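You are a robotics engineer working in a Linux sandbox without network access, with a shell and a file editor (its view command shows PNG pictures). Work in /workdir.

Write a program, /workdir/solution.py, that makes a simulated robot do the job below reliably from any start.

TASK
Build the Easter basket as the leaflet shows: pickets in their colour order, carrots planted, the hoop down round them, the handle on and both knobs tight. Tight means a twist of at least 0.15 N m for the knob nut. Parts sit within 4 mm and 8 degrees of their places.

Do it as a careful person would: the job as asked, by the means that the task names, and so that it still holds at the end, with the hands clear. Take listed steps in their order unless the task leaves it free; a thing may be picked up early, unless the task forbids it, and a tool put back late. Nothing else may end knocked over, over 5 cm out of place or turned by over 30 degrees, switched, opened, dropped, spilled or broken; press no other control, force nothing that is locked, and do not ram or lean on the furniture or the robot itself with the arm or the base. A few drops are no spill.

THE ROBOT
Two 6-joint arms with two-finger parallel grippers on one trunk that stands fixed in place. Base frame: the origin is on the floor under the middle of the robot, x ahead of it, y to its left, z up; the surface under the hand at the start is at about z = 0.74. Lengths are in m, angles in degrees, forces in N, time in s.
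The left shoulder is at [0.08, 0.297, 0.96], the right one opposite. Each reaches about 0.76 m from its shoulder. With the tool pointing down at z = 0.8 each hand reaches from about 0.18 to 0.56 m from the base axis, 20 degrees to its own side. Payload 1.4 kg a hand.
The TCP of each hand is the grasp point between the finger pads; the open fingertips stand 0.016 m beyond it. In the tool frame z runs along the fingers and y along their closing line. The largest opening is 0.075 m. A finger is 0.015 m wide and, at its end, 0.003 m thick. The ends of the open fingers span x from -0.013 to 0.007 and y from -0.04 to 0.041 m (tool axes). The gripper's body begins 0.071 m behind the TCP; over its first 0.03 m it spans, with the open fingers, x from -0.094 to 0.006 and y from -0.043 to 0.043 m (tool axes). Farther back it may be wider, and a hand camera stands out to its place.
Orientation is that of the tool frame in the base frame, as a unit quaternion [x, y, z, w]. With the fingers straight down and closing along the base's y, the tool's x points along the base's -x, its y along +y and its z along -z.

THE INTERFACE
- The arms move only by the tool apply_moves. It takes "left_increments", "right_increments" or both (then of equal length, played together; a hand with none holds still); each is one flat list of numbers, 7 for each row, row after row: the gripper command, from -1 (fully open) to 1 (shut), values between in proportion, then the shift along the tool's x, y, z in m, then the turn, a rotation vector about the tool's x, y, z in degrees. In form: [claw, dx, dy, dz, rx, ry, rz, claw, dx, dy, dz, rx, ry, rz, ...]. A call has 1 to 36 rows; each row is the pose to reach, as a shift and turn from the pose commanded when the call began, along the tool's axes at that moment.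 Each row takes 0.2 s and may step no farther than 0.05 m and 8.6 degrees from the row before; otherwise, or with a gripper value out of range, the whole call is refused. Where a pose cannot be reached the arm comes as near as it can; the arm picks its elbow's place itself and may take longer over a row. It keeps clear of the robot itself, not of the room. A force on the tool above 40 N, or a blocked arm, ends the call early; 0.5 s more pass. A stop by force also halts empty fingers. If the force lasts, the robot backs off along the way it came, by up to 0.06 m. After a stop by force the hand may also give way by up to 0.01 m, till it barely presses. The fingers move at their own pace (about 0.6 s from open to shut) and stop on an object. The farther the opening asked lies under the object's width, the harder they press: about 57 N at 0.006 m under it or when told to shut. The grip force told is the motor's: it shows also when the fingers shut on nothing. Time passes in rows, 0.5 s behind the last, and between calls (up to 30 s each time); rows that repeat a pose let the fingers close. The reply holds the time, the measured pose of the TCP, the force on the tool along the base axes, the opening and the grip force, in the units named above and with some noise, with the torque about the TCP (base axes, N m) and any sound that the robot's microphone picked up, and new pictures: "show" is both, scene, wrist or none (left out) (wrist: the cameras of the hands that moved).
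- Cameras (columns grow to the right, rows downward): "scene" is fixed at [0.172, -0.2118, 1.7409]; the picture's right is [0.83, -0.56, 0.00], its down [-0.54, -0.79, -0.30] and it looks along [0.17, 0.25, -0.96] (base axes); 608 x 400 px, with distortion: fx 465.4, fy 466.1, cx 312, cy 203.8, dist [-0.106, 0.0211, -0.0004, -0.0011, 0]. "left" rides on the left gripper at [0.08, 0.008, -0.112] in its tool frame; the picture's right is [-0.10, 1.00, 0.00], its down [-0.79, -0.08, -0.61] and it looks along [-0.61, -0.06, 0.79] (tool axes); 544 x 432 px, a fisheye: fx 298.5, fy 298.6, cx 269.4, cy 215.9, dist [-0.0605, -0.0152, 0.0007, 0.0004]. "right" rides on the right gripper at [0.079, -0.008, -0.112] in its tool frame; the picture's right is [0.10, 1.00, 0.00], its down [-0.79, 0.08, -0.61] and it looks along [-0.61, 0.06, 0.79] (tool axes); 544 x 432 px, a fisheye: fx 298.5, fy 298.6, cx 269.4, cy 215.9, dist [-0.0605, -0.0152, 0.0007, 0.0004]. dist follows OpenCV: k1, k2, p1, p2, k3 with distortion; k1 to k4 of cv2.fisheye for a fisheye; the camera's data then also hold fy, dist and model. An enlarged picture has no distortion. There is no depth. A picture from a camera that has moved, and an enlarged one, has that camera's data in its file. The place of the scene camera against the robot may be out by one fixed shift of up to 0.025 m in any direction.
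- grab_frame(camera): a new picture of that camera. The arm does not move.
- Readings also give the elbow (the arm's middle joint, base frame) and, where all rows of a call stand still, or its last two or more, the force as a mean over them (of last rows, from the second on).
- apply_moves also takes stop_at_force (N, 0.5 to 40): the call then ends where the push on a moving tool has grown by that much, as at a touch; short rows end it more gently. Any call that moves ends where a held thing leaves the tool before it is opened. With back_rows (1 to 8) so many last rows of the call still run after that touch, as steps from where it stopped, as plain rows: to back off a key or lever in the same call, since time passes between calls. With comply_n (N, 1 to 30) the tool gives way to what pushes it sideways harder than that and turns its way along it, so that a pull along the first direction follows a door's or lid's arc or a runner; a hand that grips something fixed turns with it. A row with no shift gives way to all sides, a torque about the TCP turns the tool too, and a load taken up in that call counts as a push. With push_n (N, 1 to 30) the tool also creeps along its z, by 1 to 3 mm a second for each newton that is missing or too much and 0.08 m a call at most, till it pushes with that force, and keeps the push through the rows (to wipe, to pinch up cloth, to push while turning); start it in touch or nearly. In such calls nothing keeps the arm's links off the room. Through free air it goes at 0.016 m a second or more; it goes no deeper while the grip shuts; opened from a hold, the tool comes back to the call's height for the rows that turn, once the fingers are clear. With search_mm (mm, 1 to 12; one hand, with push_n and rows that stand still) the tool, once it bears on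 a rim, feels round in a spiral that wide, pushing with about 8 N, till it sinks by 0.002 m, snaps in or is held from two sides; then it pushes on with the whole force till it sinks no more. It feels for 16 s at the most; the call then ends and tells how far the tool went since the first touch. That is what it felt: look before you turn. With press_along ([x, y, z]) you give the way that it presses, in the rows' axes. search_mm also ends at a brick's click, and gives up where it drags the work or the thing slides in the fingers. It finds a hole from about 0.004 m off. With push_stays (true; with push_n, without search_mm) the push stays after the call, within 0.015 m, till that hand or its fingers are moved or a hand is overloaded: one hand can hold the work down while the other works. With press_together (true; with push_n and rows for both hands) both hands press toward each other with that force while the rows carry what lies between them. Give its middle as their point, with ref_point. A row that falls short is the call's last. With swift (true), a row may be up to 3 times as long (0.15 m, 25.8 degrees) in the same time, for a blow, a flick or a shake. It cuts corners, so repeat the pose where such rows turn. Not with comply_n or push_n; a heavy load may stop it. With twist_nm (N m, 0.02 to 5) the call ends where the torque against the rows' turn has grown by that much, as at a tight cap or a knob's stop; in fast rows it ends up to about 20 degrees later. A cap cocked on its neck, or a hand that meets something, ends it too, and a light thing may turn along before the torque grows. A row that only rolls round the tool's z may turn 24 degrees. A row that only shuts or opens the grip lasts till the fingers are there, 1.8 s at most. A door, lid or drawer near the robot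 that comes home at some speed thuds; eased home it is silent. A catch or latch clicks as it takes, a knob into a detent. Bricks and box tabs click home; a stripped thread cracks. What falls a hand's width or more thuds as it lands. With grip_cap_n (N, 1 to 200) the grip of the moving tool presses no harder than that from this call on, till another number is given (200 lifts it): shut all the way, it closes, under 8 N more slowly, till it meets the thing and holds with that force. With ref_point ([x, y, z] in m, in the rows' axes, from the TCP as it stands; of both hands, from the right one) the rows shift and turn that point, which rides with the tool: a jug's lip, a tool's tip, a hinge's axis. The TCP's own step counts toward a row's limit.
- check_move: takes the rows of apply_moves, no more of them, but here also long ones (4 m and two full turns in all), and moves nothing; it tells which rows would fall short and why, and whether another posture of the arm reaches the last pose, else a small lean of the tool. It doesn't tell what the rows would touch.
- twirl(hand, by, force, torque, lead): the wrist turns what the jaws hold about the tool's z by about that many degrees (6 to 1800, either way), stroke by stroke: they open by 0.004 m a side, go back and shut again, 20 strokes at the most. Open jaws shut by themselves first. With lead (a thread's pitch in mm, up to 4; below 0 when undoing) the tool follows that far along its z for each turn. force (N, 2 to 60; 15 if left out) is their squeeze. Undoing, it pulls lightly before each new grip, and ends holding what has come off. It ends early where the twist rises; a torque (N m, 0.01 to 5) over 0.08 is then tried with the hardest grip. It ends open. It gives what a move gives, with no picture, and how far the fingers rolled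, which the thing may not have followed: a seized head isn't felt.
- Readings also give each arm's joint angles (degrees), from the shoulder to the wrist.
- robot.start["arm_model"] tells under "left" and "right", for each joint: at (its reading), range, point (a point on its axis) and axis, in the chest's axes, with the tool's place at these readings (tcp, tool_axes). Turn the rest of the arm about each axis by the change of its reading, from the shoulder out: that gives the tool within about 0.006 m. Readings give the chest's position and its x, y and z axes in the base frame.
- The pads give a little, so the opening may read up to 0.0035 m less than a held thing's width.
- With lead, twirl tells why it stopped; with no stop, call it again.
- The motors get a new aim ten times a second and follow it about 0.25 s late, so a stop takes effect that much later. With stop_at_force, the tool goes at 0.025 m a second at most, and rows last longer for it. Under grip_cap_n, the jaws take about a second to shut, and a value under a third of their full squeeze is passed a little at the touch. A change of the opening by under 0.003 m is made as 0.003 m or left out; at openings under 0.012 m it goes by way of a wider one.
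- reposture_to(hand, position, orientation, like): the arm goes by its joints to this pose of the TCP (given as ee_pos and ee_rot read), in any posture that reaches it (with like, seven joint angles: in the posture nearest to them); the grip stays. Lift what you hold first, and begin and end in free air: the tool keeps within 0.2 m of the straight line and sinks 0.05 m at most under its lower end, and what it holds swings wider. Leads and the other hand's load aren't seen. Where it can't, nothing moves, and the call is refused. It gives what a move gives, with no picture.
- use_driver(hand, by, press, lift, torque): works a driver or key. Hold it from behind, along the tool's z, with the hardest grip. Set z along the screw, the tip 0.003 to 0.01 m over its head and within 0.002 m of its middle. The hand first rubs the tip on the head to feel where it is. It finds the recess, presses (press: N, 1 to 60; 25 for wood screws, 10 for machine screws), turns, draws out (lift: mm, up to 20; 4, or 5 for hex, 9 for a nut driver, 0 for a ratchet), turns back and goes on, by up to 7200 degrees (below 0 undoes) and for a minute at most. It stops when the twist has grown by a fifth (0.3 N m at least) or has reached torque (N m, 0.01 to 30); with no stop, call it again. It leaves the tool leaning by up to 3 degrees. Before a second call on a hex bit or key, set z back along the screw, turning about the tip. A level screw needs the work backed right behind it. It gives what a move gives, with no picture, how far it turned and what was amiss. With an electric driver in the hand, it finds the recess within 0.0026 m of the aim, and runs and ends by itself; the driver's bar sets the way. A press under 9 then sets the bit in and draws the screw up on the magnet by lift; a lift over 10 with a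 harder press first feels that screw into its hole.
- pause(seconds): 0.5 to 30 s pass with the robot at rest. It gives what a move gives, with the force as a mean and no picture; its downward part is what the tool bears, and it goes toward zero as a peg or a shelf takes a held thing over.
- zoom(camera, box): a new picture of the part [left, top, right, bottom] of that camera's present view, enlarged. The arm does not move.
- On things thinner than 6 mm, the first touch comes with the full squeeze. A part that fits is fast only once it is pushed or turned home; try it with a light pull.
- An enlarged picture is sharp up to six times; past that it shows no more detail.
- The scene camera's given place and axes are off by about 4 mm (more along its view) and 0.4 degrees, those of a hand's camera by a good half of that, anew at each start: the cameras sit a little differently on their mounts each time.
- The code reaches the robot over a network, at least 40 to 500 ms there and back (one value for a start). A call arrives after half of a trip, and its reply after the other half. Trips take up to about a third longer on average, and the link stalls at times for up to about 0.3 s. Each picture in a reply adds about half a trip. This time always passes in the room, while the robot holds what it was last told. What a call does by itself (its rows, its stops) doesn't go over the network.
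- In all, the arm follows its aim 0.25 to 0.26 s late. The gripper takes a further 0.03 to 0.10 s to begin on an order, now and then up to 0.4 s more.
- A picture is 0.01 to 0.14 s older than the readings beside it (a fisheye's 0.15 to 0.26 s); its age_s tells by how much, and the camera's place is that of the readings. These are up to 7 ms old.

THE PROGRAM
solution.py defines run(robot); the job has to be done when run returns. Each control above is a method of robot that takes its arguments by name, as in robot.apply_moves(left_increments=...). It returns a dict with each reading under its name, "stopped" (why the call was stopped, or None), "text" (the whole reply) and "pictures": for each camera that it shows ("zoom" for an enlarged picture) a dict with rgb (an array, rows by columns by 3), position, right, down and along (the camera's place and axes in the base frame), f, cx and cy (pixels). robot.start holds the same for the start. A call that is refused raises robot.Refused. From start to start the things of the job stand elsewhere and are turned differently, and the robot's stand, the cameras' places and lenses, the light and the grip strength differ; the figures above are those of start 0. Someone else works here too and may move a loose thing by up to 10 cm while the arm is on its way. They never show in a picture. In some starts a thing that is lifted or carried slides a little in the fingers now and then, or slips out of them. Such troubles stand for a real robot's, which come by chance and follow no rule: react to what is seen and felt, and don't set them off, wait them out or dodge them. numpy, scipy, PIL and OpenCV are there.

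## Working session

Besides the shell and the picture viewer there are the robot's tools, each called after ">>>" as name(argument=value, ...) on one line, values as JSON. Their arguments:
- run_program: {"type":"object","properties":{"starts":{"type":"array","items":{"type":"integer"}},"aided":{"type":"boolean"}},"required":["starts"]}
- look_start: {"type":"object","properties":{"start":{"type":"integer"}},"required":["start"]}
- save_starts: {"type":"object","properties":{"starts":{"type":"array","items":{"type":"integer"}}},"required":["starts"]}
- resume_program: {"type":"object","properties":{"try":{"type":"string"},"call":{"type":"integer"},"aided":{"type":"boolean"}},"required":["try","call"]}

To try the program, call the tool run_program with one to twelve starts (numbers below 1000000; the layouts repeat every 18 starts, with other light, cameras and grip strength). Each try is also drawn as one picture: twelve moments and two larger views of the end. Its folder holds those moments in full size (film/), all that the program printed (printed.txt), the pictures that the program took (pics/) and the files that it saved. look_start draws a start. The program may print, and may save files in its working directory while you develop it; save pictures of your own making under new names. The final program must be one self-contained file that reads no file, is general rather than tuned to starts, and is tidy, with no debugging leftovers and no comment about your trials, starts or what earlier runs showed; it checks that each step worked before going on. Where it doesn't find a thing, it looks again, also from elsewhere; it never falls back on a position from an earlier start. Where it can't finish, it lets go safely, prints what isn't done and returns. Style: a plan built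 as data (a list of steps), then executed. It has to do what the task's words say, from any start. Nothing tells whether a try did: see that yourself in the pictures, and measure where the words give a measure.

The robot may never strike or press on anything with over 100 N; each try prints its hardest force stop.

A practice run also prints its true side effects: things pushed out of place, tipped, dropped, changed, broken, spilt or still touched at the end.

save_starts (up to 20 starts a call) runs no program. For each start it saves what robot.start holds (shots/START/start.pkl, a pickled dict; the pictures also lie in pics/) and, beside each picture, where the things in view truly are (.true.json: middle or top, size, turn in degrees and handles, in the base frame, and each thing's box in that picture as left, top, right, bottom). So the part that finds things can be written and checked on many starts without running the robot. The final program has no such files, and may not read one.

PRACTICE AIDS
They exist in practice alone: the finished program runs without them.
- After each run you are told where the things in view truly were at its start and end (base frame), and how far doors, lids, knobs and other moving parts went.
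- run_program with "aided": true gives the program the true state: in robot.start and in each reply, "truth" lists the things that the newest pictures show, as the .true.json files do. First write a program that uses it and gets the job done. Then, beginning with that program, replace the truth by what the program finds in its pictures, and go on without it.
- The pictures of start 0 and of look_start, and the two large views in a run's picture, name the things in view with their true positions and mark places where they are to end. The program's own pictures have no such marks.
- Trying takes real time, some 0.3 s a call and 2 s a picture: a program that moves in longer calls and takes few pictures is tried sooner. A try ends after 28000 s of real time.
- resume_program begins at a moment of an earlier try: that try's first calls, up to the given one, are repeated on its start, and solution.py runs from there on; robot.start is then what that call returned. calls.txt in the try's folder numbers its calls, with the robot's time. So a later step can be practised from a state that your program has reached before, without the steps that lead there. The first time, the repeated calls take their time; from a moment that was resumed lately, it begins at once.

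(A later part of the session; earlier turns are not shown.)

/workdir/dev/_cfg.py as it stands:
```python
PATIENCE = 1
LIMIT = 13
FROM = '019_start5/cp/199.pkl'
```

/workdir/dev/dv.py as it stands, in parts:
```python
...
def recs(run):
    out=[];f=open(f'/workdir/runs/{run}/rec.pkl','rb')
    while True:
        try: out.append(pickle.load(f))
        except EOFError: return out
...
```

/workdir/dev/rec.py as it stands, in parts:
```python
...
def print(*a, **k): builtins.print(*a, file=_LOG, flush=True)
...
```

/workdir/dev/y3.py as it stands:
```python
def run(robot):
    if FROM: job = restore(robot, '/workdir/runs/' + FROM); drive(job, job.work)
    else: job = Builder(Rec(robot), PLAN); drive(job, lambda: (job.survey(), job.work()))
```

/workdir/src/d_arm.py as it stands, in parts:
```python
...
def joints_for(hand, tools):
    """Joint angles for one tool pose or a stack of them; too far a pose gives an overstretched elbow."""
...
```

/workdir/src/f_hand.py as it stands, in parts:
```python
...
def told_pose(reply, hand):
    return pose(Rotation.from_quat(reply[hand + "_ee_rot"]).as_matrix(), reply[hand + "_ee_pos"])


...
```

>>> resume_program(try="019_start5", call=199)

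```text
start 5: the program ran to its end; ended at 585 s after 142 calls; force stops 0; side effects: basket picket is still touched; picture: runs/022_start5/film.png
truly, at the start (base frame, m): basket base middle [0.408, 0.045, 0.816], turned 169.0 degrees; pink picket middle [0.416, 0.228, 0.791], turned -91.0 degrees; yellow picket middle [0.371, 0.177, 0.791], turned -91.0 degrees; blue picket middle [0.328, 0.23, 0.791], turned -91.0 degrees; lilac picket middle [0.46, 0.228, 0.791], turned -91.0 degrees; lilac picket middle [0.415, 0.176, 0.791], turned -91.0 degrees; blue picket middle [0.372, 0.229, 0.791], turned -91.0 degrees; yellow picket middle [0.327, 0.178, 0.791], turned -91.0 degrees; pink picket middle [0.459, 0.176, 0.791], turned -91.0 degrees; felt carrot middle [0.256, 0.259, 0.798], turned -92.0 degrees; felt carrot middle [0.254, 0.203, 0.798], turned -92.0 degrees; felt carrot middle [0.253, 0.147, 0.798], turned -92.0 degrees; basket hoop middle [0.458, -0.19, 0.747], turned 99.0 degrees; basket handle middle [0.216, -0.117, 0.757], turned 104.0 degrees; knob nut middle [0.272, 0.023, 0.752], turned -2.0 degrees; knob nut middle [0.349, -0.157, 0.752], turned -155.0 degrees
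truly, at the end (base frame, m): basket base middle [0.408, 0.045, 0.816], turned 169.0 degrees; pink picket middle [0.355, 0.014, 0.791], turned -11.0 degrees; yellow picket middle [0.43, 0.085, 0.805], turned -11.0 degrees; blue picket middle [0.415, -0.001, 0.791], turned -11.0 degrees; lilac picket middle [0.445, -0.007, 0.791], turned -11.0 degrees; lilac picket middle [0.415, 0.176, 0.791], turned -91.0 degrees; blue picket middle [0.372, 0.229, 0.791], turned -91.0 degrees; yellow picket middle [0.385, 0.008, 0.791], turned -11.0 degrees; pink picket middle [0.462, 0.078, 0.791], turned -11.0 degrees; felt carrot middle [0.368, 0.052, 0.798], turned -176.0 degrees; felt carrot middle [0.408, 0.045, 0.798], turned 169.0 degrees; felt carrot middle [0.448, 0.038, 0.798], turned 4.0 degrees; basket hoop middle [0.458, -0.19, 0.747], turned 99.0 degrees; basket handle middle [0.216, -0.117, 0.757], turned 104.0 degrees; knob nut middle [0.272, 0.023, 0.752], turned -2.0 degrees; knob nut middle [0.349, -0.157, 0.752], turned -155.0 degrees
A + (-1.1 -0.4) + (-2.2 0.6) + (-2.3 0.8) + + (-0.7 0.5) (-1.3 0.3)
B + + + + + + + + + +
C + + + + + + + (-1.9 0.7) + +
D + + + + + + + + + (-0.6 -0.2)
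E (-1.4 0.7) (-1.6 0.4) (-1.7 0.5) (-1.9 0.7) + (-2.3 0.7) + + + (-1.8 0.1)
fitted 8 calls 341 real 310 busy 303
```

```bash
cd /workdir && grep TRY runs/022_start5/log.txt | sort -s -k2,2 | cut -c5- | paste - - | expand -t 45; python3 - <<'E'
import sys; sys.path.insert(0,'dev')
from dv import *
R=recs('022_start5'); prev=None
for n,(m,kw,r) in enumerate(R):
    if m=='apply_moves' and 'left_increments' in kw and 36<n<64:
        q=joints_for('left',told_pose(r,'left'))
        if prev is not None: print(n+199,len(kw['left_increments'])//7,(q-prev).round(2))
        prev=q
E
```

```text
A [-0.8  1.4 15. ] [0.4 0.7 4.2]             A [-0.8  0.8 14.8] [-1.1 -0.4 12.9]
A [ 0.9 -0.2 15.9] [-0.  -0.3  4.4]          A [-1.3  0.2 15.1] [-2.2  0.6 12.4]
A [ 0.5  0.8 16.2] [-0.   0.6  4.8]          A [-0.6  0.3 13.9] [-2.3  0.8 11.8]
A [-0.  -0.1 15. ] [0.2 0.1 4.6]             A [ 1.4  0.7 14.1] [0.3 0.1 3.9]
A [ 0.9  0.3 14.5] [-0.7  0.5 12.3]          A [-0.2  0.5 14.1] [-1.3  0.3 12.2]
B [-1.5  1.1 19.8] [ 0.7 -0.4  4.5]          B [-2.5  1.  21.1] [0.6 0.4 4.3]
B [-1.3  1.  19. ] [ 0.2 -0.2  3.8]          B [-0.4  0.9 20.6] [1.1 0.5 4.5]
B [-0.4  0.5 21.6] [-0.1 -0.2  4.6]          B [ 0.6 -0.2 23.9] [-0.1 -0.3  4.5]
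B [-1.3 -0.8 21.9] [-0.1 -0.4  5.3]          B [-1.6  0.5 20.4] [ 0.3 -0.4  5.3]
B [-0.9  0.1 21.5] [ 0.6 -0.1  4.4]          B [ 0.3  0.6 21.5] [ 0.6 -0.   4. ]
C [-0.2 -0.1 15.5] [0.4 0.8 2.8]             C [-0.   0.2 16.4] [0.6 0.  4.3]
C [-1.   0.4 14.6] [-0.1 -0.2  5.5]          C [-0.9  0.9 15.4] [ 0.4 -0.3  4.4]
C [ 0.   0.4 17.4] [-0.2  0.   1.6]          C [-1.1  0.5 13.5] [-0.4 -0.   5.2]
C [-0.2  0.8 16.8] [-0.1  0.1  4.3]          C [-1.7  1.7 16.5] [-1.9  0.7 12.7]
C [ 0.8 -0.7 16.4] [ 0.5 -0.1  4.1]          C [-0.4 -0.4 16.7] [0.4 0.6 4.8]
D [-1.4  1.2 28.4] [0.8 0.4 0.9]             D [-1.8  0.5 29. ] [ 0.5 -0.1  3.9]
D [-0.8  0.6 27.6] [ 0.1 -0.1  4.6]          D [-1.  -0.2 29. ] [ 0.3 -0.   4.3]
D [-0.7  0.4 27.9] [0.  0.1 5.1]             D [ 0.8 -0.3 30.3] [-0.1 -0.1  4.1]
D [-1.9  0.3 27.5] [0.3 0.2 4.7]             D [-0.8 -0.2 29.1] [0.4 0.  4. ]
D [-0.7  1.5 29. ] [ 0.8 -0.2  3.6]          D [-1.6  0.5 28.2] [-0.6 -0.2 12.7]
E [ 0.2  0.3 17. ] [-1.4  0.7 12.9]          E [-1.6  1.6 15.1] [-1.6  0.4 13.1]
E [-0.8  0.2 17.5] [-1.7  0.5 12.8]          E [-0.4  0.2 17.1] [-1.9  0.7 12.5]
E [ 0.7 -0.4 17.1] [-0.1 -0.2  4.2]          E [-2.5  0.6 14.6] [-2.3  0.7 11.9]
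E [ 1.3 -0.8 18.8] [0.6 0.5 6. ]             E [-0.   0.8 17.8] [0.3 0.4 3.9]
E [ 2.6 -1.4 19.6] [ 0.3 -0.1  3.4]          E [-1.6  0.7 14.3] [-1.8  0.1 12.7]
237 4 [-0.15  0.07  0.34 -0.5  -0.2   0.15]
238 3 [ 0.09  0.03 -1.76  1.67  0.15 -0.1 ]
240 3 [-0.07  0.11  0.8  -1.12  0.1   0.29]
241 8 [-0.07  0.6   1.61 -2.14 -0.15 -0.16]
242 7 [ 0.35 -0.54 -2.6   3.59  0.17 -0.47]
243 4 [-0.23  0.92  2.1  -3.25 -0.26  0.58]
244 6 [-0.11 -0.42 -1.95  2.71  0.23 -0.23]
245 16 [ 0.08  0.32  1.73 -2.35 -0.12  0.15]
246 9 [ 0.25 -0.95 -3.58  4.83  0.11 -0.48]
247 3 [-0.22  1.05  3.64 -4.99 -0.11  0.57]
248 8 [ 0.04 -0.94 -2.93  3.95  0.2  -0.5 ]
249 3 [-0.03  0.08  1.35 -1.41 -0.25  0.37]
250 5 [-0.09  0.05  1.03 -1.08 -0.   -0.13]
251 3 [ 0.07  0.01 -1.59  1.63  0.11  0.27]
253 3 [ 0.21 -0.04  1.02 -0.94  0.1  -0.21]
254 8 [ 0.09  0.14  0.49 -0.46 -0.2   0.03]
255 4 [ 0.06 -0.25 -1.65  1.69  0.08 -0.4 ]
256 5 [-0.25  1.1   1.99 -3.2   0.06  0.36]
257 5 [-0.03 -0.78 -1.33  2.32 -0.09 -0.08]
258 17 [-0.14  0.53  1.81 -2.65  0.14  0.36]
259 10 [ 0.31 -1.56 -3.11  4.73 -0.17 -0.42]
260 4 [ 0.02  1.33  3.55 -5.09  0.09  0.09]
261 8 [ 0.06 -0.9  -2.82  4.23  0.04  0.17]
262 2 [-0.23  0.03  1.23 -1.72 -0.18 -0.11]
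```

```bash
cd /workdir && ls && wc -l src/*.py dev/*.py && cat mk.sh build.sh lg.sh
```

```text
bak
build.sh
dev
lg.sh
mk.sh
pics
runs
sheet.py
shots
solution.py
src
start0
v
   214 src/a_geometry.py
   159 src/b_parts.py
   329 src/c_sight.py
    47 src/d_arm.py
   212 src/e_belief.py
   172 src/f_hand.py
   123 src/g_cell.py
   119 src/h_plan.py
   160 src/i_job.py
   127 src/j_hands.py
   124 src/k_build.py
     3 dev/_cfg.py
    16 dev/a1.py
     4 dev/a2.py
    16 dev/a3.py
    20 dev/a4.py
    13 dev/b1.py
    21 dev/b2.py
    19 dev/b3.py
    20 dev/c1.py
    46 dev/c2.py
    13 dev/c3.py
    47 dev/c4.py
    23 dev/cam0.py
    16 dev/d1.py
    38 dev/dv.py
    21 dev/e1.py
    29 dev/e2.py
    30 dev/e3.py
    48 dev/e4.py
     4 dev/ed.py
    21 dev/f1.py
    21 dev/f2.py
    25 dev/f3.py
    10 dev/g1.py
    11 dev/h1.py
     7 dev/h2.py
     6 dev/h3.py
    17 dev/h4.py
    15 dev/h5.py
    16 dev/h6.py
     9 dev/h7.py
    23 dev/kin0.py
    53 dev/log.py
    54 dev/rec.py
    37 dev/setup.py
    32 dev/t1.py
    10 dev/t2.py
    14 dev/t3.py
    11 dev/t4.py
     8 dev/t5.py
    15 dev/t6.py
    14 dev/t7.py
    11 dev/t8.py
    34 dev/ts.py
    28 dev/u1.py
    11 dev/u2.py
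    13 dev/u3.py
    12 dev/u4.py
    61 dev/x1.py
    28 dev/x2.py
    95 dev/x3.py
    42 dev/x4.py
    16 dev/x5.py
    44 dev/xlib.py
     6 dev/y1.py
    14 dev/y2.py
     3 dev/y3.py
    21 dev/y4.py
  3101 total
#!/bin/sh
# mk.sh LIMIT [run call]
cd /workdir; if [ -n "$2" ]; then F="'$(basename runs/$2_*)/cp/$3.pkl'"; else F=None; fi
printf "PATIENCE = ${P:-1}\nLIMIT = $1\nFROM = $F\n" > dev/_cfg.py
./build.sh dev/rec.py dev/log.py dev/_cfg.py ${MAIN:-dev/y3.py}
#!/bin/sh
cd /workdir && cat src/[a-y]_*.py "$@" > solution.py && python3 -c "import ast;ast.parse(open('/workdir/solution.py').read())"
#!/bin/sh
# lg.sh run from to : log without the sightings
grep -v " see " /workdir/runs/$1_*/log.txt | cut -c1-150 | sed -n "${2:-1},${3:-\$}p"
```

```bash
cd /workdir && cat src/a_geometry.py src/b_parts.py
```

```text
import collections
import copy
import functools
import itertools

import cv2
import numpy as np
from scipy.linalg import block_diag
from scipy.optimize import linear_sum_assignment
from scipy.spatial import ConvexHull, cKDTree
from scipy.spatial.transform import Rotation

MM = 1e-3
DEG = np.pi / 180
TABLE = 0.74
HANDS = ("left", "right")


# ---------------------------------------------------------------- poses

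def pose(rotation=None, position=None):
    out = np.eye(4)
    if rotation is not None:
        out[:3, :3] = rotation
    if position is not None:
        out[:3, 3] = position
    return out


def shift(x=0.0, y=0.0, z=0.0):
    return pose(None, (x, y, z))


def turn(vector):
    return cv2.Rodrigues(np.asarray(vector, float))[0]


def turn_vector(rotation):
    return Rotation.from_matrix(rotation).as_rotvec()


def about(axis, degrees):
    return pose(turn(np.eye(3)["xyz".index(axis)] * degrees * DEG))


def inverse(a):
    return pose(a[:3, :3].T, -a[:3, :3].T @ a[:3, 3])


def carry(a, points):
    return np.asarray(points) @ a[:3, :3].T + a[:3, 3]


def nudged(a, step):
    """The pose a, shifted by step[:3] and turned by step[3:] in its own axes."""
    return a @ pose(turn(step[3:]), step[:3])


def gap(a, b):
    """The step that nudges a into b."""
    d = inverse(a) @ b
    return np.r_[d[:3, 3], turn_vector(d[:3, :3])]


def blend(a, b, part):
    return nudged(a, gap(a, b) * part)


def lying(x, y, yaw, z=TABLE):
    return shift(x, y, z) @ about("z", yaw)


def yaw_of(a):
    return np.arctan2(a[1, 0], a[0, 0]) / DEG


def lean_of(a):
    return np.arccos(np.clip(a[2, 2], -1, 1)) / DEG


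def wrapped(degrees, period=360):
    return (degrees + period / 2) % period - period / 2


def unit(v):
    return v / (np.linalg.norm(v, axis=-1, keepdims=True) + 1e-12)


# ---------------------------------------------------------------- shapes

def block(x, y, z):
    return np.array(list(itertools.product(x, y, z)), float)


def ring(radius, z, x=0.0, y=0.0, n=24):
    a = np.arange(n) * 2 * np.pi / n
    return np.c_[x + radius * np.cos(a), y + radius * np.sin(a), np.full(n, float(z))]


def lathe(profile, x=0.0, y=0.0, n=24):
    return np.vstack([ring(r, z, x, y, n) for r, z in profile])


def extruded(outline, y0, y1):
    return np.array([(x, y, z) for x, z in outline for y in (y0, y1)], float)


def rectangle(x, y, z, length, width):
    corners = ((-1, -1), (1, -1), (1, 1), (-1, 1))
    return np.array([(x + i * length / 2, y + j * width / 2, z) for i, j in corners])


class Solid:
    """A convex piece of one paint, from its corners in mm."""

    def __init__(self, paint, corners):
        self.paint = paint
        hull = ConvexHull(corners * MM)
        self.corners = hull.points[hull.vertices]
        self.planes = np.unique(hull.equations.round(6), axis=0)
        self.middle = (self.corners.min(0) + self.corners.max(0)) / 2
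        self.radius = np.linalg.norm(self.corners - self.middle, axis=1).max()
        self.faces, self.edges = hull.points[hull.simplices], []
        normals = hull.equations[:, :3]
        for i, (face, others) in enumerate(zip(hull.simplices, hull.neighbors)):
            for k, j in enumerate(others):
                if i < j and normals[i] @ normals[j] < 0.99999:
                    self.edges.append((*hull.points[np.delete(face, k)], normals[i], normals[j]))

    def distance(self, points):
        return (points @ self.planes[:, :3].T + self.planes[:, 3]).max(-1)

    def crossing(self, eye, rays, grown):
        """Where the lines eye + t * rays enter and leave the solid, grown by that much."""
        rate = rays @ self.planes[:, :3].T
        t = (grown - self.planes[:, :3] @ eye - self.planes[:, 3]) / np.where(abs(rate) < 1e-9, 1e-9, rate)
        return np.where(rate < 0, t, -np.inf).max(1), np.where(rate >= 0, t, np.inf).min(1)


class Shape:
    """A rigid thing: convex solids, and the rims of upright holes (corners in mm, anticlockwise).

    Its girth is known to within `give`. Glossy faces lose their colour at a grazing sight.
    """

    def __init__(self, solids, holes=(), spacing=3 * MM, grain=4 * MM, give=0.1 * MM, glossy=False):
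        self.solids, self.grain, self.grazing = solids, grain, 0.17 * glossy
        rows = []
        for solid in solids:
            for a, b, *faces in solid.edges:
                lower, upper = sorted(faces, key=lambda normal: normal[2])
                crease = solid.paint == "white" and upper[2] > 0.5 and lower[2] < 0.3
                rows += [(p, unit(b - a), upper, lower, solid, crease) for p in self._along(a, b, spacing)]
        outside = len(rows)
        for solid, rim in holes:
            for a, b in zip(rim * MM, np.roll(rim, -1, 0) * MM):
                wall = np.cross((0, 0, 1), unit(b - a))
                rows += [(p, unit(b - a), (0, 0, 1), wall, solid, True) for p in self._along(a, b, spacing)]
        self.point, self.tangent, self.face, self.other = (np.array([r[k] for r in rows], float) for k in range(4))
        self.owner = np.array([solids.index(r[4]) for r in rows])
        self.rim, self.hole = np.array([r[5] for r in rows]), np.arange(len(rows)) >= outside
        self.paint = np.array([r[4].paint for r in rows])
        self.exposed = np.ones(len(rows), bool)
        for k, solid in enumerate(solids):
            self.exposed &= (self.owner == k) | (solid.distance(self.point) > 0.2 * MM)
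        self.corners = np.vstack([s.corners for s in solids])
        self.middle = (self.corners.min(0) + self.corners.max(0)) / 2
        self.size = np.linalg.norm(np.ptp(self.corners, axis=0))
        self.swelling = 1 + np.array([1, 1, 0]) * give / abs(self.corners[:, :2]).max()

    @staticmethod
    def _along(a, b, spacing):
        n = max(1, round(np.linalg.norm(b - a) / spacing))
        return a + np.outer((np.arange(n) + 0.5) / n, b - a)

    def skin(self):
        """Points all over the surface, about a grain apart."""
        points = [self.corners]
        for a, b, c in (face for solid in self.solids for face in solid.faces):
            n = int(max(np.linalg.norm(b - a), np.linalg.norm(c - a)) / self.grain) + 1
            u, v = np.nonzero(np.add.outer(np.arange(n + 1), np.arange(n + 1)) <= n)
            points.append(a + np.outer(u, b - a) / n + np.outer(v, c - a) / n)
        points = np.vstack(points)
        return points[np.unique(np.floor(points / self.grain), axis=0, return_index=True)[1]]

    def outline(self, eye):
        """The edge samples that can show against something else, as seen from eye."""
        sight = unit(eye - self.point)
        a, b = (self.face * sight).sum(1), (self.other * sight).sum(1)
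        border = (a * b < 0) & ~self.hole & (np.maximum(a, b) > self.grazing)
        index = np.flatnonzero(self.exposed & (border | (self.rim & (a > 0.2))))
        outward = self.other[index] + self.face[index] * ~(self.rim & (a > 0))[index, None]
        across = unit(np.cross(self.tangent[index], sight[index]))
        return index, across * np.sign((across * outward).sum(1))[:, None]


class Body:
    """Shapes that move together, each at its place in the body's axes."""

    def __init__(self, parts):
        planes = [s.planes @ inverse(at) for shape, at in parts for s in shape.solids]
        self.planes = np.vstack(planes).astype(np.float32)
        self.first = np.cumsum([0] + [len(p) for p in planes[:-1]])
        self.corners = np.vstack([carry(at, shape.corners) for shape, at in parts])
        self.low, self.high = self.corners.min(0), self.corners.max(0)

    def clearance(self, at, cloud, enough=30 * MM, floor=TABLE):
        """How far the body at that pose stays from the cloud's points and the table."""
        lowest = (self.corners @ at[2, :3]).min() + at[2, 3]
        points = carry(inverse(at), cloud[cloud[:, 2] > lowest - enough])
        points = points[((points > self.low - enough) & (points < self.high + enough)).all(1)]
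        distances = self.planes[:, :3] @ points.T.astype(np.float32) + self.planes[:, 3:]
        return min(np.maximum.reduceat(distances, self.first).min(initial=enough), lowest - floor)


# ---------------------------------------------------------------- the kit (mm)

PLATE, HOLE_DEPTH = 18.0, 12.0
POST_X, SHOULDER, POST_TOP, STUD_TOP = 78.0, 62.5, 133.0, 151.5
ROW_Y, SLOT_X, HOLE_X = 43.0, (-46.5, -15.5, 15.5, 46.5), (-40.0, 0.0, 40.0)
PICKET_LENGTH, HANDLE_FOOT = 91.0, 5.0
COLOURS = ("pink", "yellow", "blue", "lilac")
DOWN = pose(np.diag([-1.0, 1.0, -1.0]))


def at_mm(x=0.0, y=0.0, z=0.0):
    return shift(x * MM, y * MM, z * MM)


RACK_SLOTS = [at_mm(x, y, 6) @ about("z", 90) for x in (-66, -22, 22, 66) for y in (-26, 26)]
RACK_HOLES = [at_mm(x, 0, 6) for x in (-56, 0, 56)]


def base_shape():
    plate = Solid("wood", block((-92, 92), (-54, 54), (0, PLATE)))
    solids = [plate]
    for x in (-POST_X, POST_X):
        solids += [Solid("wood", lathe(((8.5, PLATE), (8.5, SHOULDER)), x)),
                   Solid("wood", lathe(((5.2, SHOULDER), (5.2, POST_TOP)), x)),
                   Solid("brass", lathe(((3, POST_TOP), (3, STUD_TOP - 1.5), (2, STUD_TOP - 0.5)), x))]
    holes = [(plate, rectangle(x, y, PLATE, 25.8, 5.7)) for x in SLOT_X for y in (-ROW_Y, ROW_Y)]
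    return Shape(solids, holes + [(plate, ring(6, PLATE, x, n=16)) for x in HOLE_X])


def picket_shape(colour):
    outline = ((-12.5, 0), (12.5, 0), (12.5, 77.3), (0, PICKET_LENGTH), (-12.5, 77.3))
    return Shape([Solid(colour, extruded(outline, -2.5, 2.5))], spacing=1.5 * MM, glossy=True)


def hoop_shape():
    ends = [Solid("white", block((s * 64.2, s * 92), (-47, 47), (0, 14))) for s in (-1, 1)]
    rails = [Solid("white", block((-92, 92), (s * 47, s * 51.5), (0, 14))) for s in (-1, 1)]
    return Shape(ends + rails, [(end, ring(5.9, 14, s * POST_X)) for end, s in zip(ends, (-1, 1))])


def handle_shape():
    ends = [Solid("white", block((s * 62, s * 92), (-9, 9), (0, HANDLE_FOOT))) for s in (-1, 1)]
    xs = np.linspace(-62, 62, 17)
    zs = 29 * np.cos(xs / 62 * np.pi / 2) ** 2
    arch = [Solid("white", extruded(((a, c), (b, d), (a, c + 5), (b, d + 5)), -9, 9))
            for a, b, c, d in zip(xs, xs[1:], zs, zs[1:])]
    return Shape(ends + arch, [(end, ring(3.65, HANDLE_FOOT, s * POST_X)) for end, s in zip(ends, (-1, 1))])


def nut_shape():
    profile = ((9.3, 0), (13.5, 4.6), (13.5, 15.7), (9.75, 21), (4, 23))
    return Shape([Solid("green", lathe(profile, n=32))], spacing=1.5 * MM)


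@functools.lru_cache(maxsize=None)
def carrot_shape(opening=None):
    """The felt carrot; fingers at that opening (mm) flatten it along its y."""
    flat = (1, np.clip((opening + 1.7) / 24, 0.4, 1) if opening else 1, 1)
    shape = Shape([Solid("carrot", lathe(((4.8, 9), (10, 45), (11.55, 70.5), (9.5, 77))) * flat),
                   Solid("carrot", lathe(((4.8, 0), (4.8, 9))) * flat),
                   Solid("green", lathe(((5, 77), (10.5, 95), (10.5, 103)), n=10) * flat)],
                  spacing=2 * MM, give=(0.7 if opening else 0.25) * MM)
    shape.exposed &= shape.paint == "carrot"
    return shape


def rack_shape(length, width):
    return Shape([Solid("rack", block((-length / 2, length / 2), (-width / 2, width / 2), (0, 18.7)))])


def trunk_shape():
    """What the hands must keep out of near the robot itself, in the base frame."""
    shoulders = [lathe(((70, 885), (70, 1070)), 60, y, n=12) for y in (-300, 300)]
    solids = [block((100, 178), (-500, 500), (835, 885)), lathe(((60, 885), (60, 1200)), n=8), *shoulders]
    return Shape([Solid("trunk", corners) for corners in solids], spacing=1.0, grain=14 * MM)


def backdrop_shape():
    """The room that the leaning leaflet may take up behind the kit."""
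    return Shape([Solid("leaflet", extruded(((0, 0), (150, 260), (152, 259), (2, 0)), -450, 450))], spacing=1.0, grain=14 * MM)


@functools.lru_cache(maxsize=None)
def hand_shape(opening):
    """The fingers at an opening in mm, the gripper's body, the wrist and the camera, in tool axes."""
    knee, waist, root = ((-21, -4, 0, 5), (6, -10.5, 0, 7.5)), (-48, -28, 2.7, 14), (-48, -60, 4, 24)
    pieces = (((-3, 16, 0, 2.8), (6, 16, 0, 2.8), *knee),
              (*knee, waist, root, (6, -50, 3, 24), (6, -60, 4, 24)),
              (waist, root, (-72, -42, 3, 20), (-96, -47, 4, 24), (-96, -60, 4, 24)))
    corners = [np.array([(x, side * (opening / 2 + y), z) for x, z, *ys in piece for y in ys])
               for side in (-1, 1) for piece in pieces]
    wide = max(opening / 2 + 24, 37)
    corners += [block((-96, 6), (-wide, wide), (-71, -60)), block((-94, 6), (-43, 43), (-101, -71)),
                lathe(((38, -205), (38, -101)), -44, n=8), block((-10, 70), (-12, 12), (-140, -112)),
                block((68, 104), (-24, 24), (-140, -114))]
    shape = Shape([Solid("finger", c) for c in corners], spacing=2.5 * MM, grain=9 * MM)
    shape.exposed &= (shape.point[:, 2] > -36 * MM) & (shape.point[:, 0] > -45 * MM)
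    return shape


def grasp_frame(yaw=0.0, tilt=0.0, roll=0.0):
    """Fingers down, the camera looking toward `yaw`, the tips then swung forward by `tilt` and aside by `roll`."""
    return about("z", yaw) @ about("y", -tilt) @ about("x", roll) @ DOWN


class Grasp:
    """A way to hold a thing: the fingertips reach `past` mm beyond `point`, where it is `width` mm thick."""

    def __init__(self, point, frame, past, width, cost=0.0, squash=0.0, rough=False):
        self.at = at_mm(*point) @ frame @ at_mm(z=past - 16)
        self.width, self.cost, self.rough = width, cost, rough
        self.open, self.shut, self.approach = width + 14, width - squash - 3 if squash else 0, 35.0
        self.holding = width - squash - 3.5, width + 3 + 4 * rough


class Kind:
    """A sort of thing: its shape, the turns that leave it the same, how it comes to lie and how it is held."""

    def __init__(self, name, shape, turns, rests=(), grasps=()):
        self.name, self.shape, self.grasps = name, shape, list(grasps)
        self.paint = shape.solids[0].paint
        self.variants = np.array([about("z", a) for a in np.arange(turns) * 360 / turns])
        self.round = turns > 2
        self.rests = [self.grounded(rest) for rest in (np.eye(4), *rests)]
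        for grasp in self.grasps:
            x, y, z = carry(inverse(grasp.at), shape.skin).T / MM
            grasp.approach = max(grasp.approach, 30 - z[(abs(x + 3) < 12) & (abs(y) < 20)].min())

    def grounded(self, rest):
        """Turned like that, with its middle over the origin and its lowest point at height 0."""
        x, y, _ = carry(rest, self.shape.middle)
        return shift(-x, -y, -carry(rest, self.shape.corners)[:, 2].min()) @ rest


def kinds():
    tilts = range(0, 50, 5)
    by_faces = [Grasp((0, 0, 77), grasp_frame(0, t), 10, 5, abs(t - 8) / 25) for t in range(-15, 50, 5)]
    by_edges = [Grasp((0, 0, 60), grasp_frame(90, t), 8, 25, abs(t - 10) / 30, rough=True) for t in tilts]
    by_edges += [Grasp((0, 0, 60), grasp_frame(90, t), past, 25, 2, rough=True) for t, past in ((-90, 1.5), (-55, -2), (-45, -3.5), (65, 0.5), (90, 1.5))]
    made = [Kind(colour + " picket", picket_shape(colour), 2, [about("x", 90)], by_faces + by_edges) for colour in COLOURS]
    made += [
        Kind("carrot", carrot_shape(), 24, [about("x", 83)],
             [Grasp((0, 0, 63), grasp_frame(0, t), 8, 22.5, abs(t - 10) / 30, squash=9) for t in range(-50, 75, 10)]),
        Kind("hoop", hoop_shape(), 2, [],
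             [Grasp((0, 49.25, 7), grasp_frame(yaw, t), 4 - t / 12, 4.5, t / 20) for yaw in (0, 180) for t in tilts]),
        Kind("handle", handle_shape(), 2, [about("x", 90), about("x", 180) @ about("y", 21)],
             [Grasp((0, 0, 31.5), grasp_frame(0, t, roll), 9, 18, t / 20 + abs(roll) / 8, rough=roll != 0)
              for t in tilts for roll in (0, -10, 10, -20, 20, -30, 30)]),
        Kind("knob nut", nut_shape(), 24, [about("x", 90), about("x", 180)],
             [Grasp((0, 0, 10), grasp_frame(0, t), 6.5 - t / 15, 27, abs(t - 5) / 20) for t in range(-45, 60, 5)]),
        Kind("base", base_shape(), 2, [],
             [Grasp((POST_X, 0, 118), grasp_frame(yaw, t), 10, 10.4, t / 30) for yaw in range(0, 360, 15) for t in range(0, 60, 10)]),
        Kind("picket rack", rack_shape(170, 100), 2),
        Kind("carrot rack", rack_shape(160, 48), 2),
        Kind("trunk", trunk_shape(), 1),
        Kind("backdrop", backdrop_shape(), 1)]
    return {kind.name: kind for kind in made}
```

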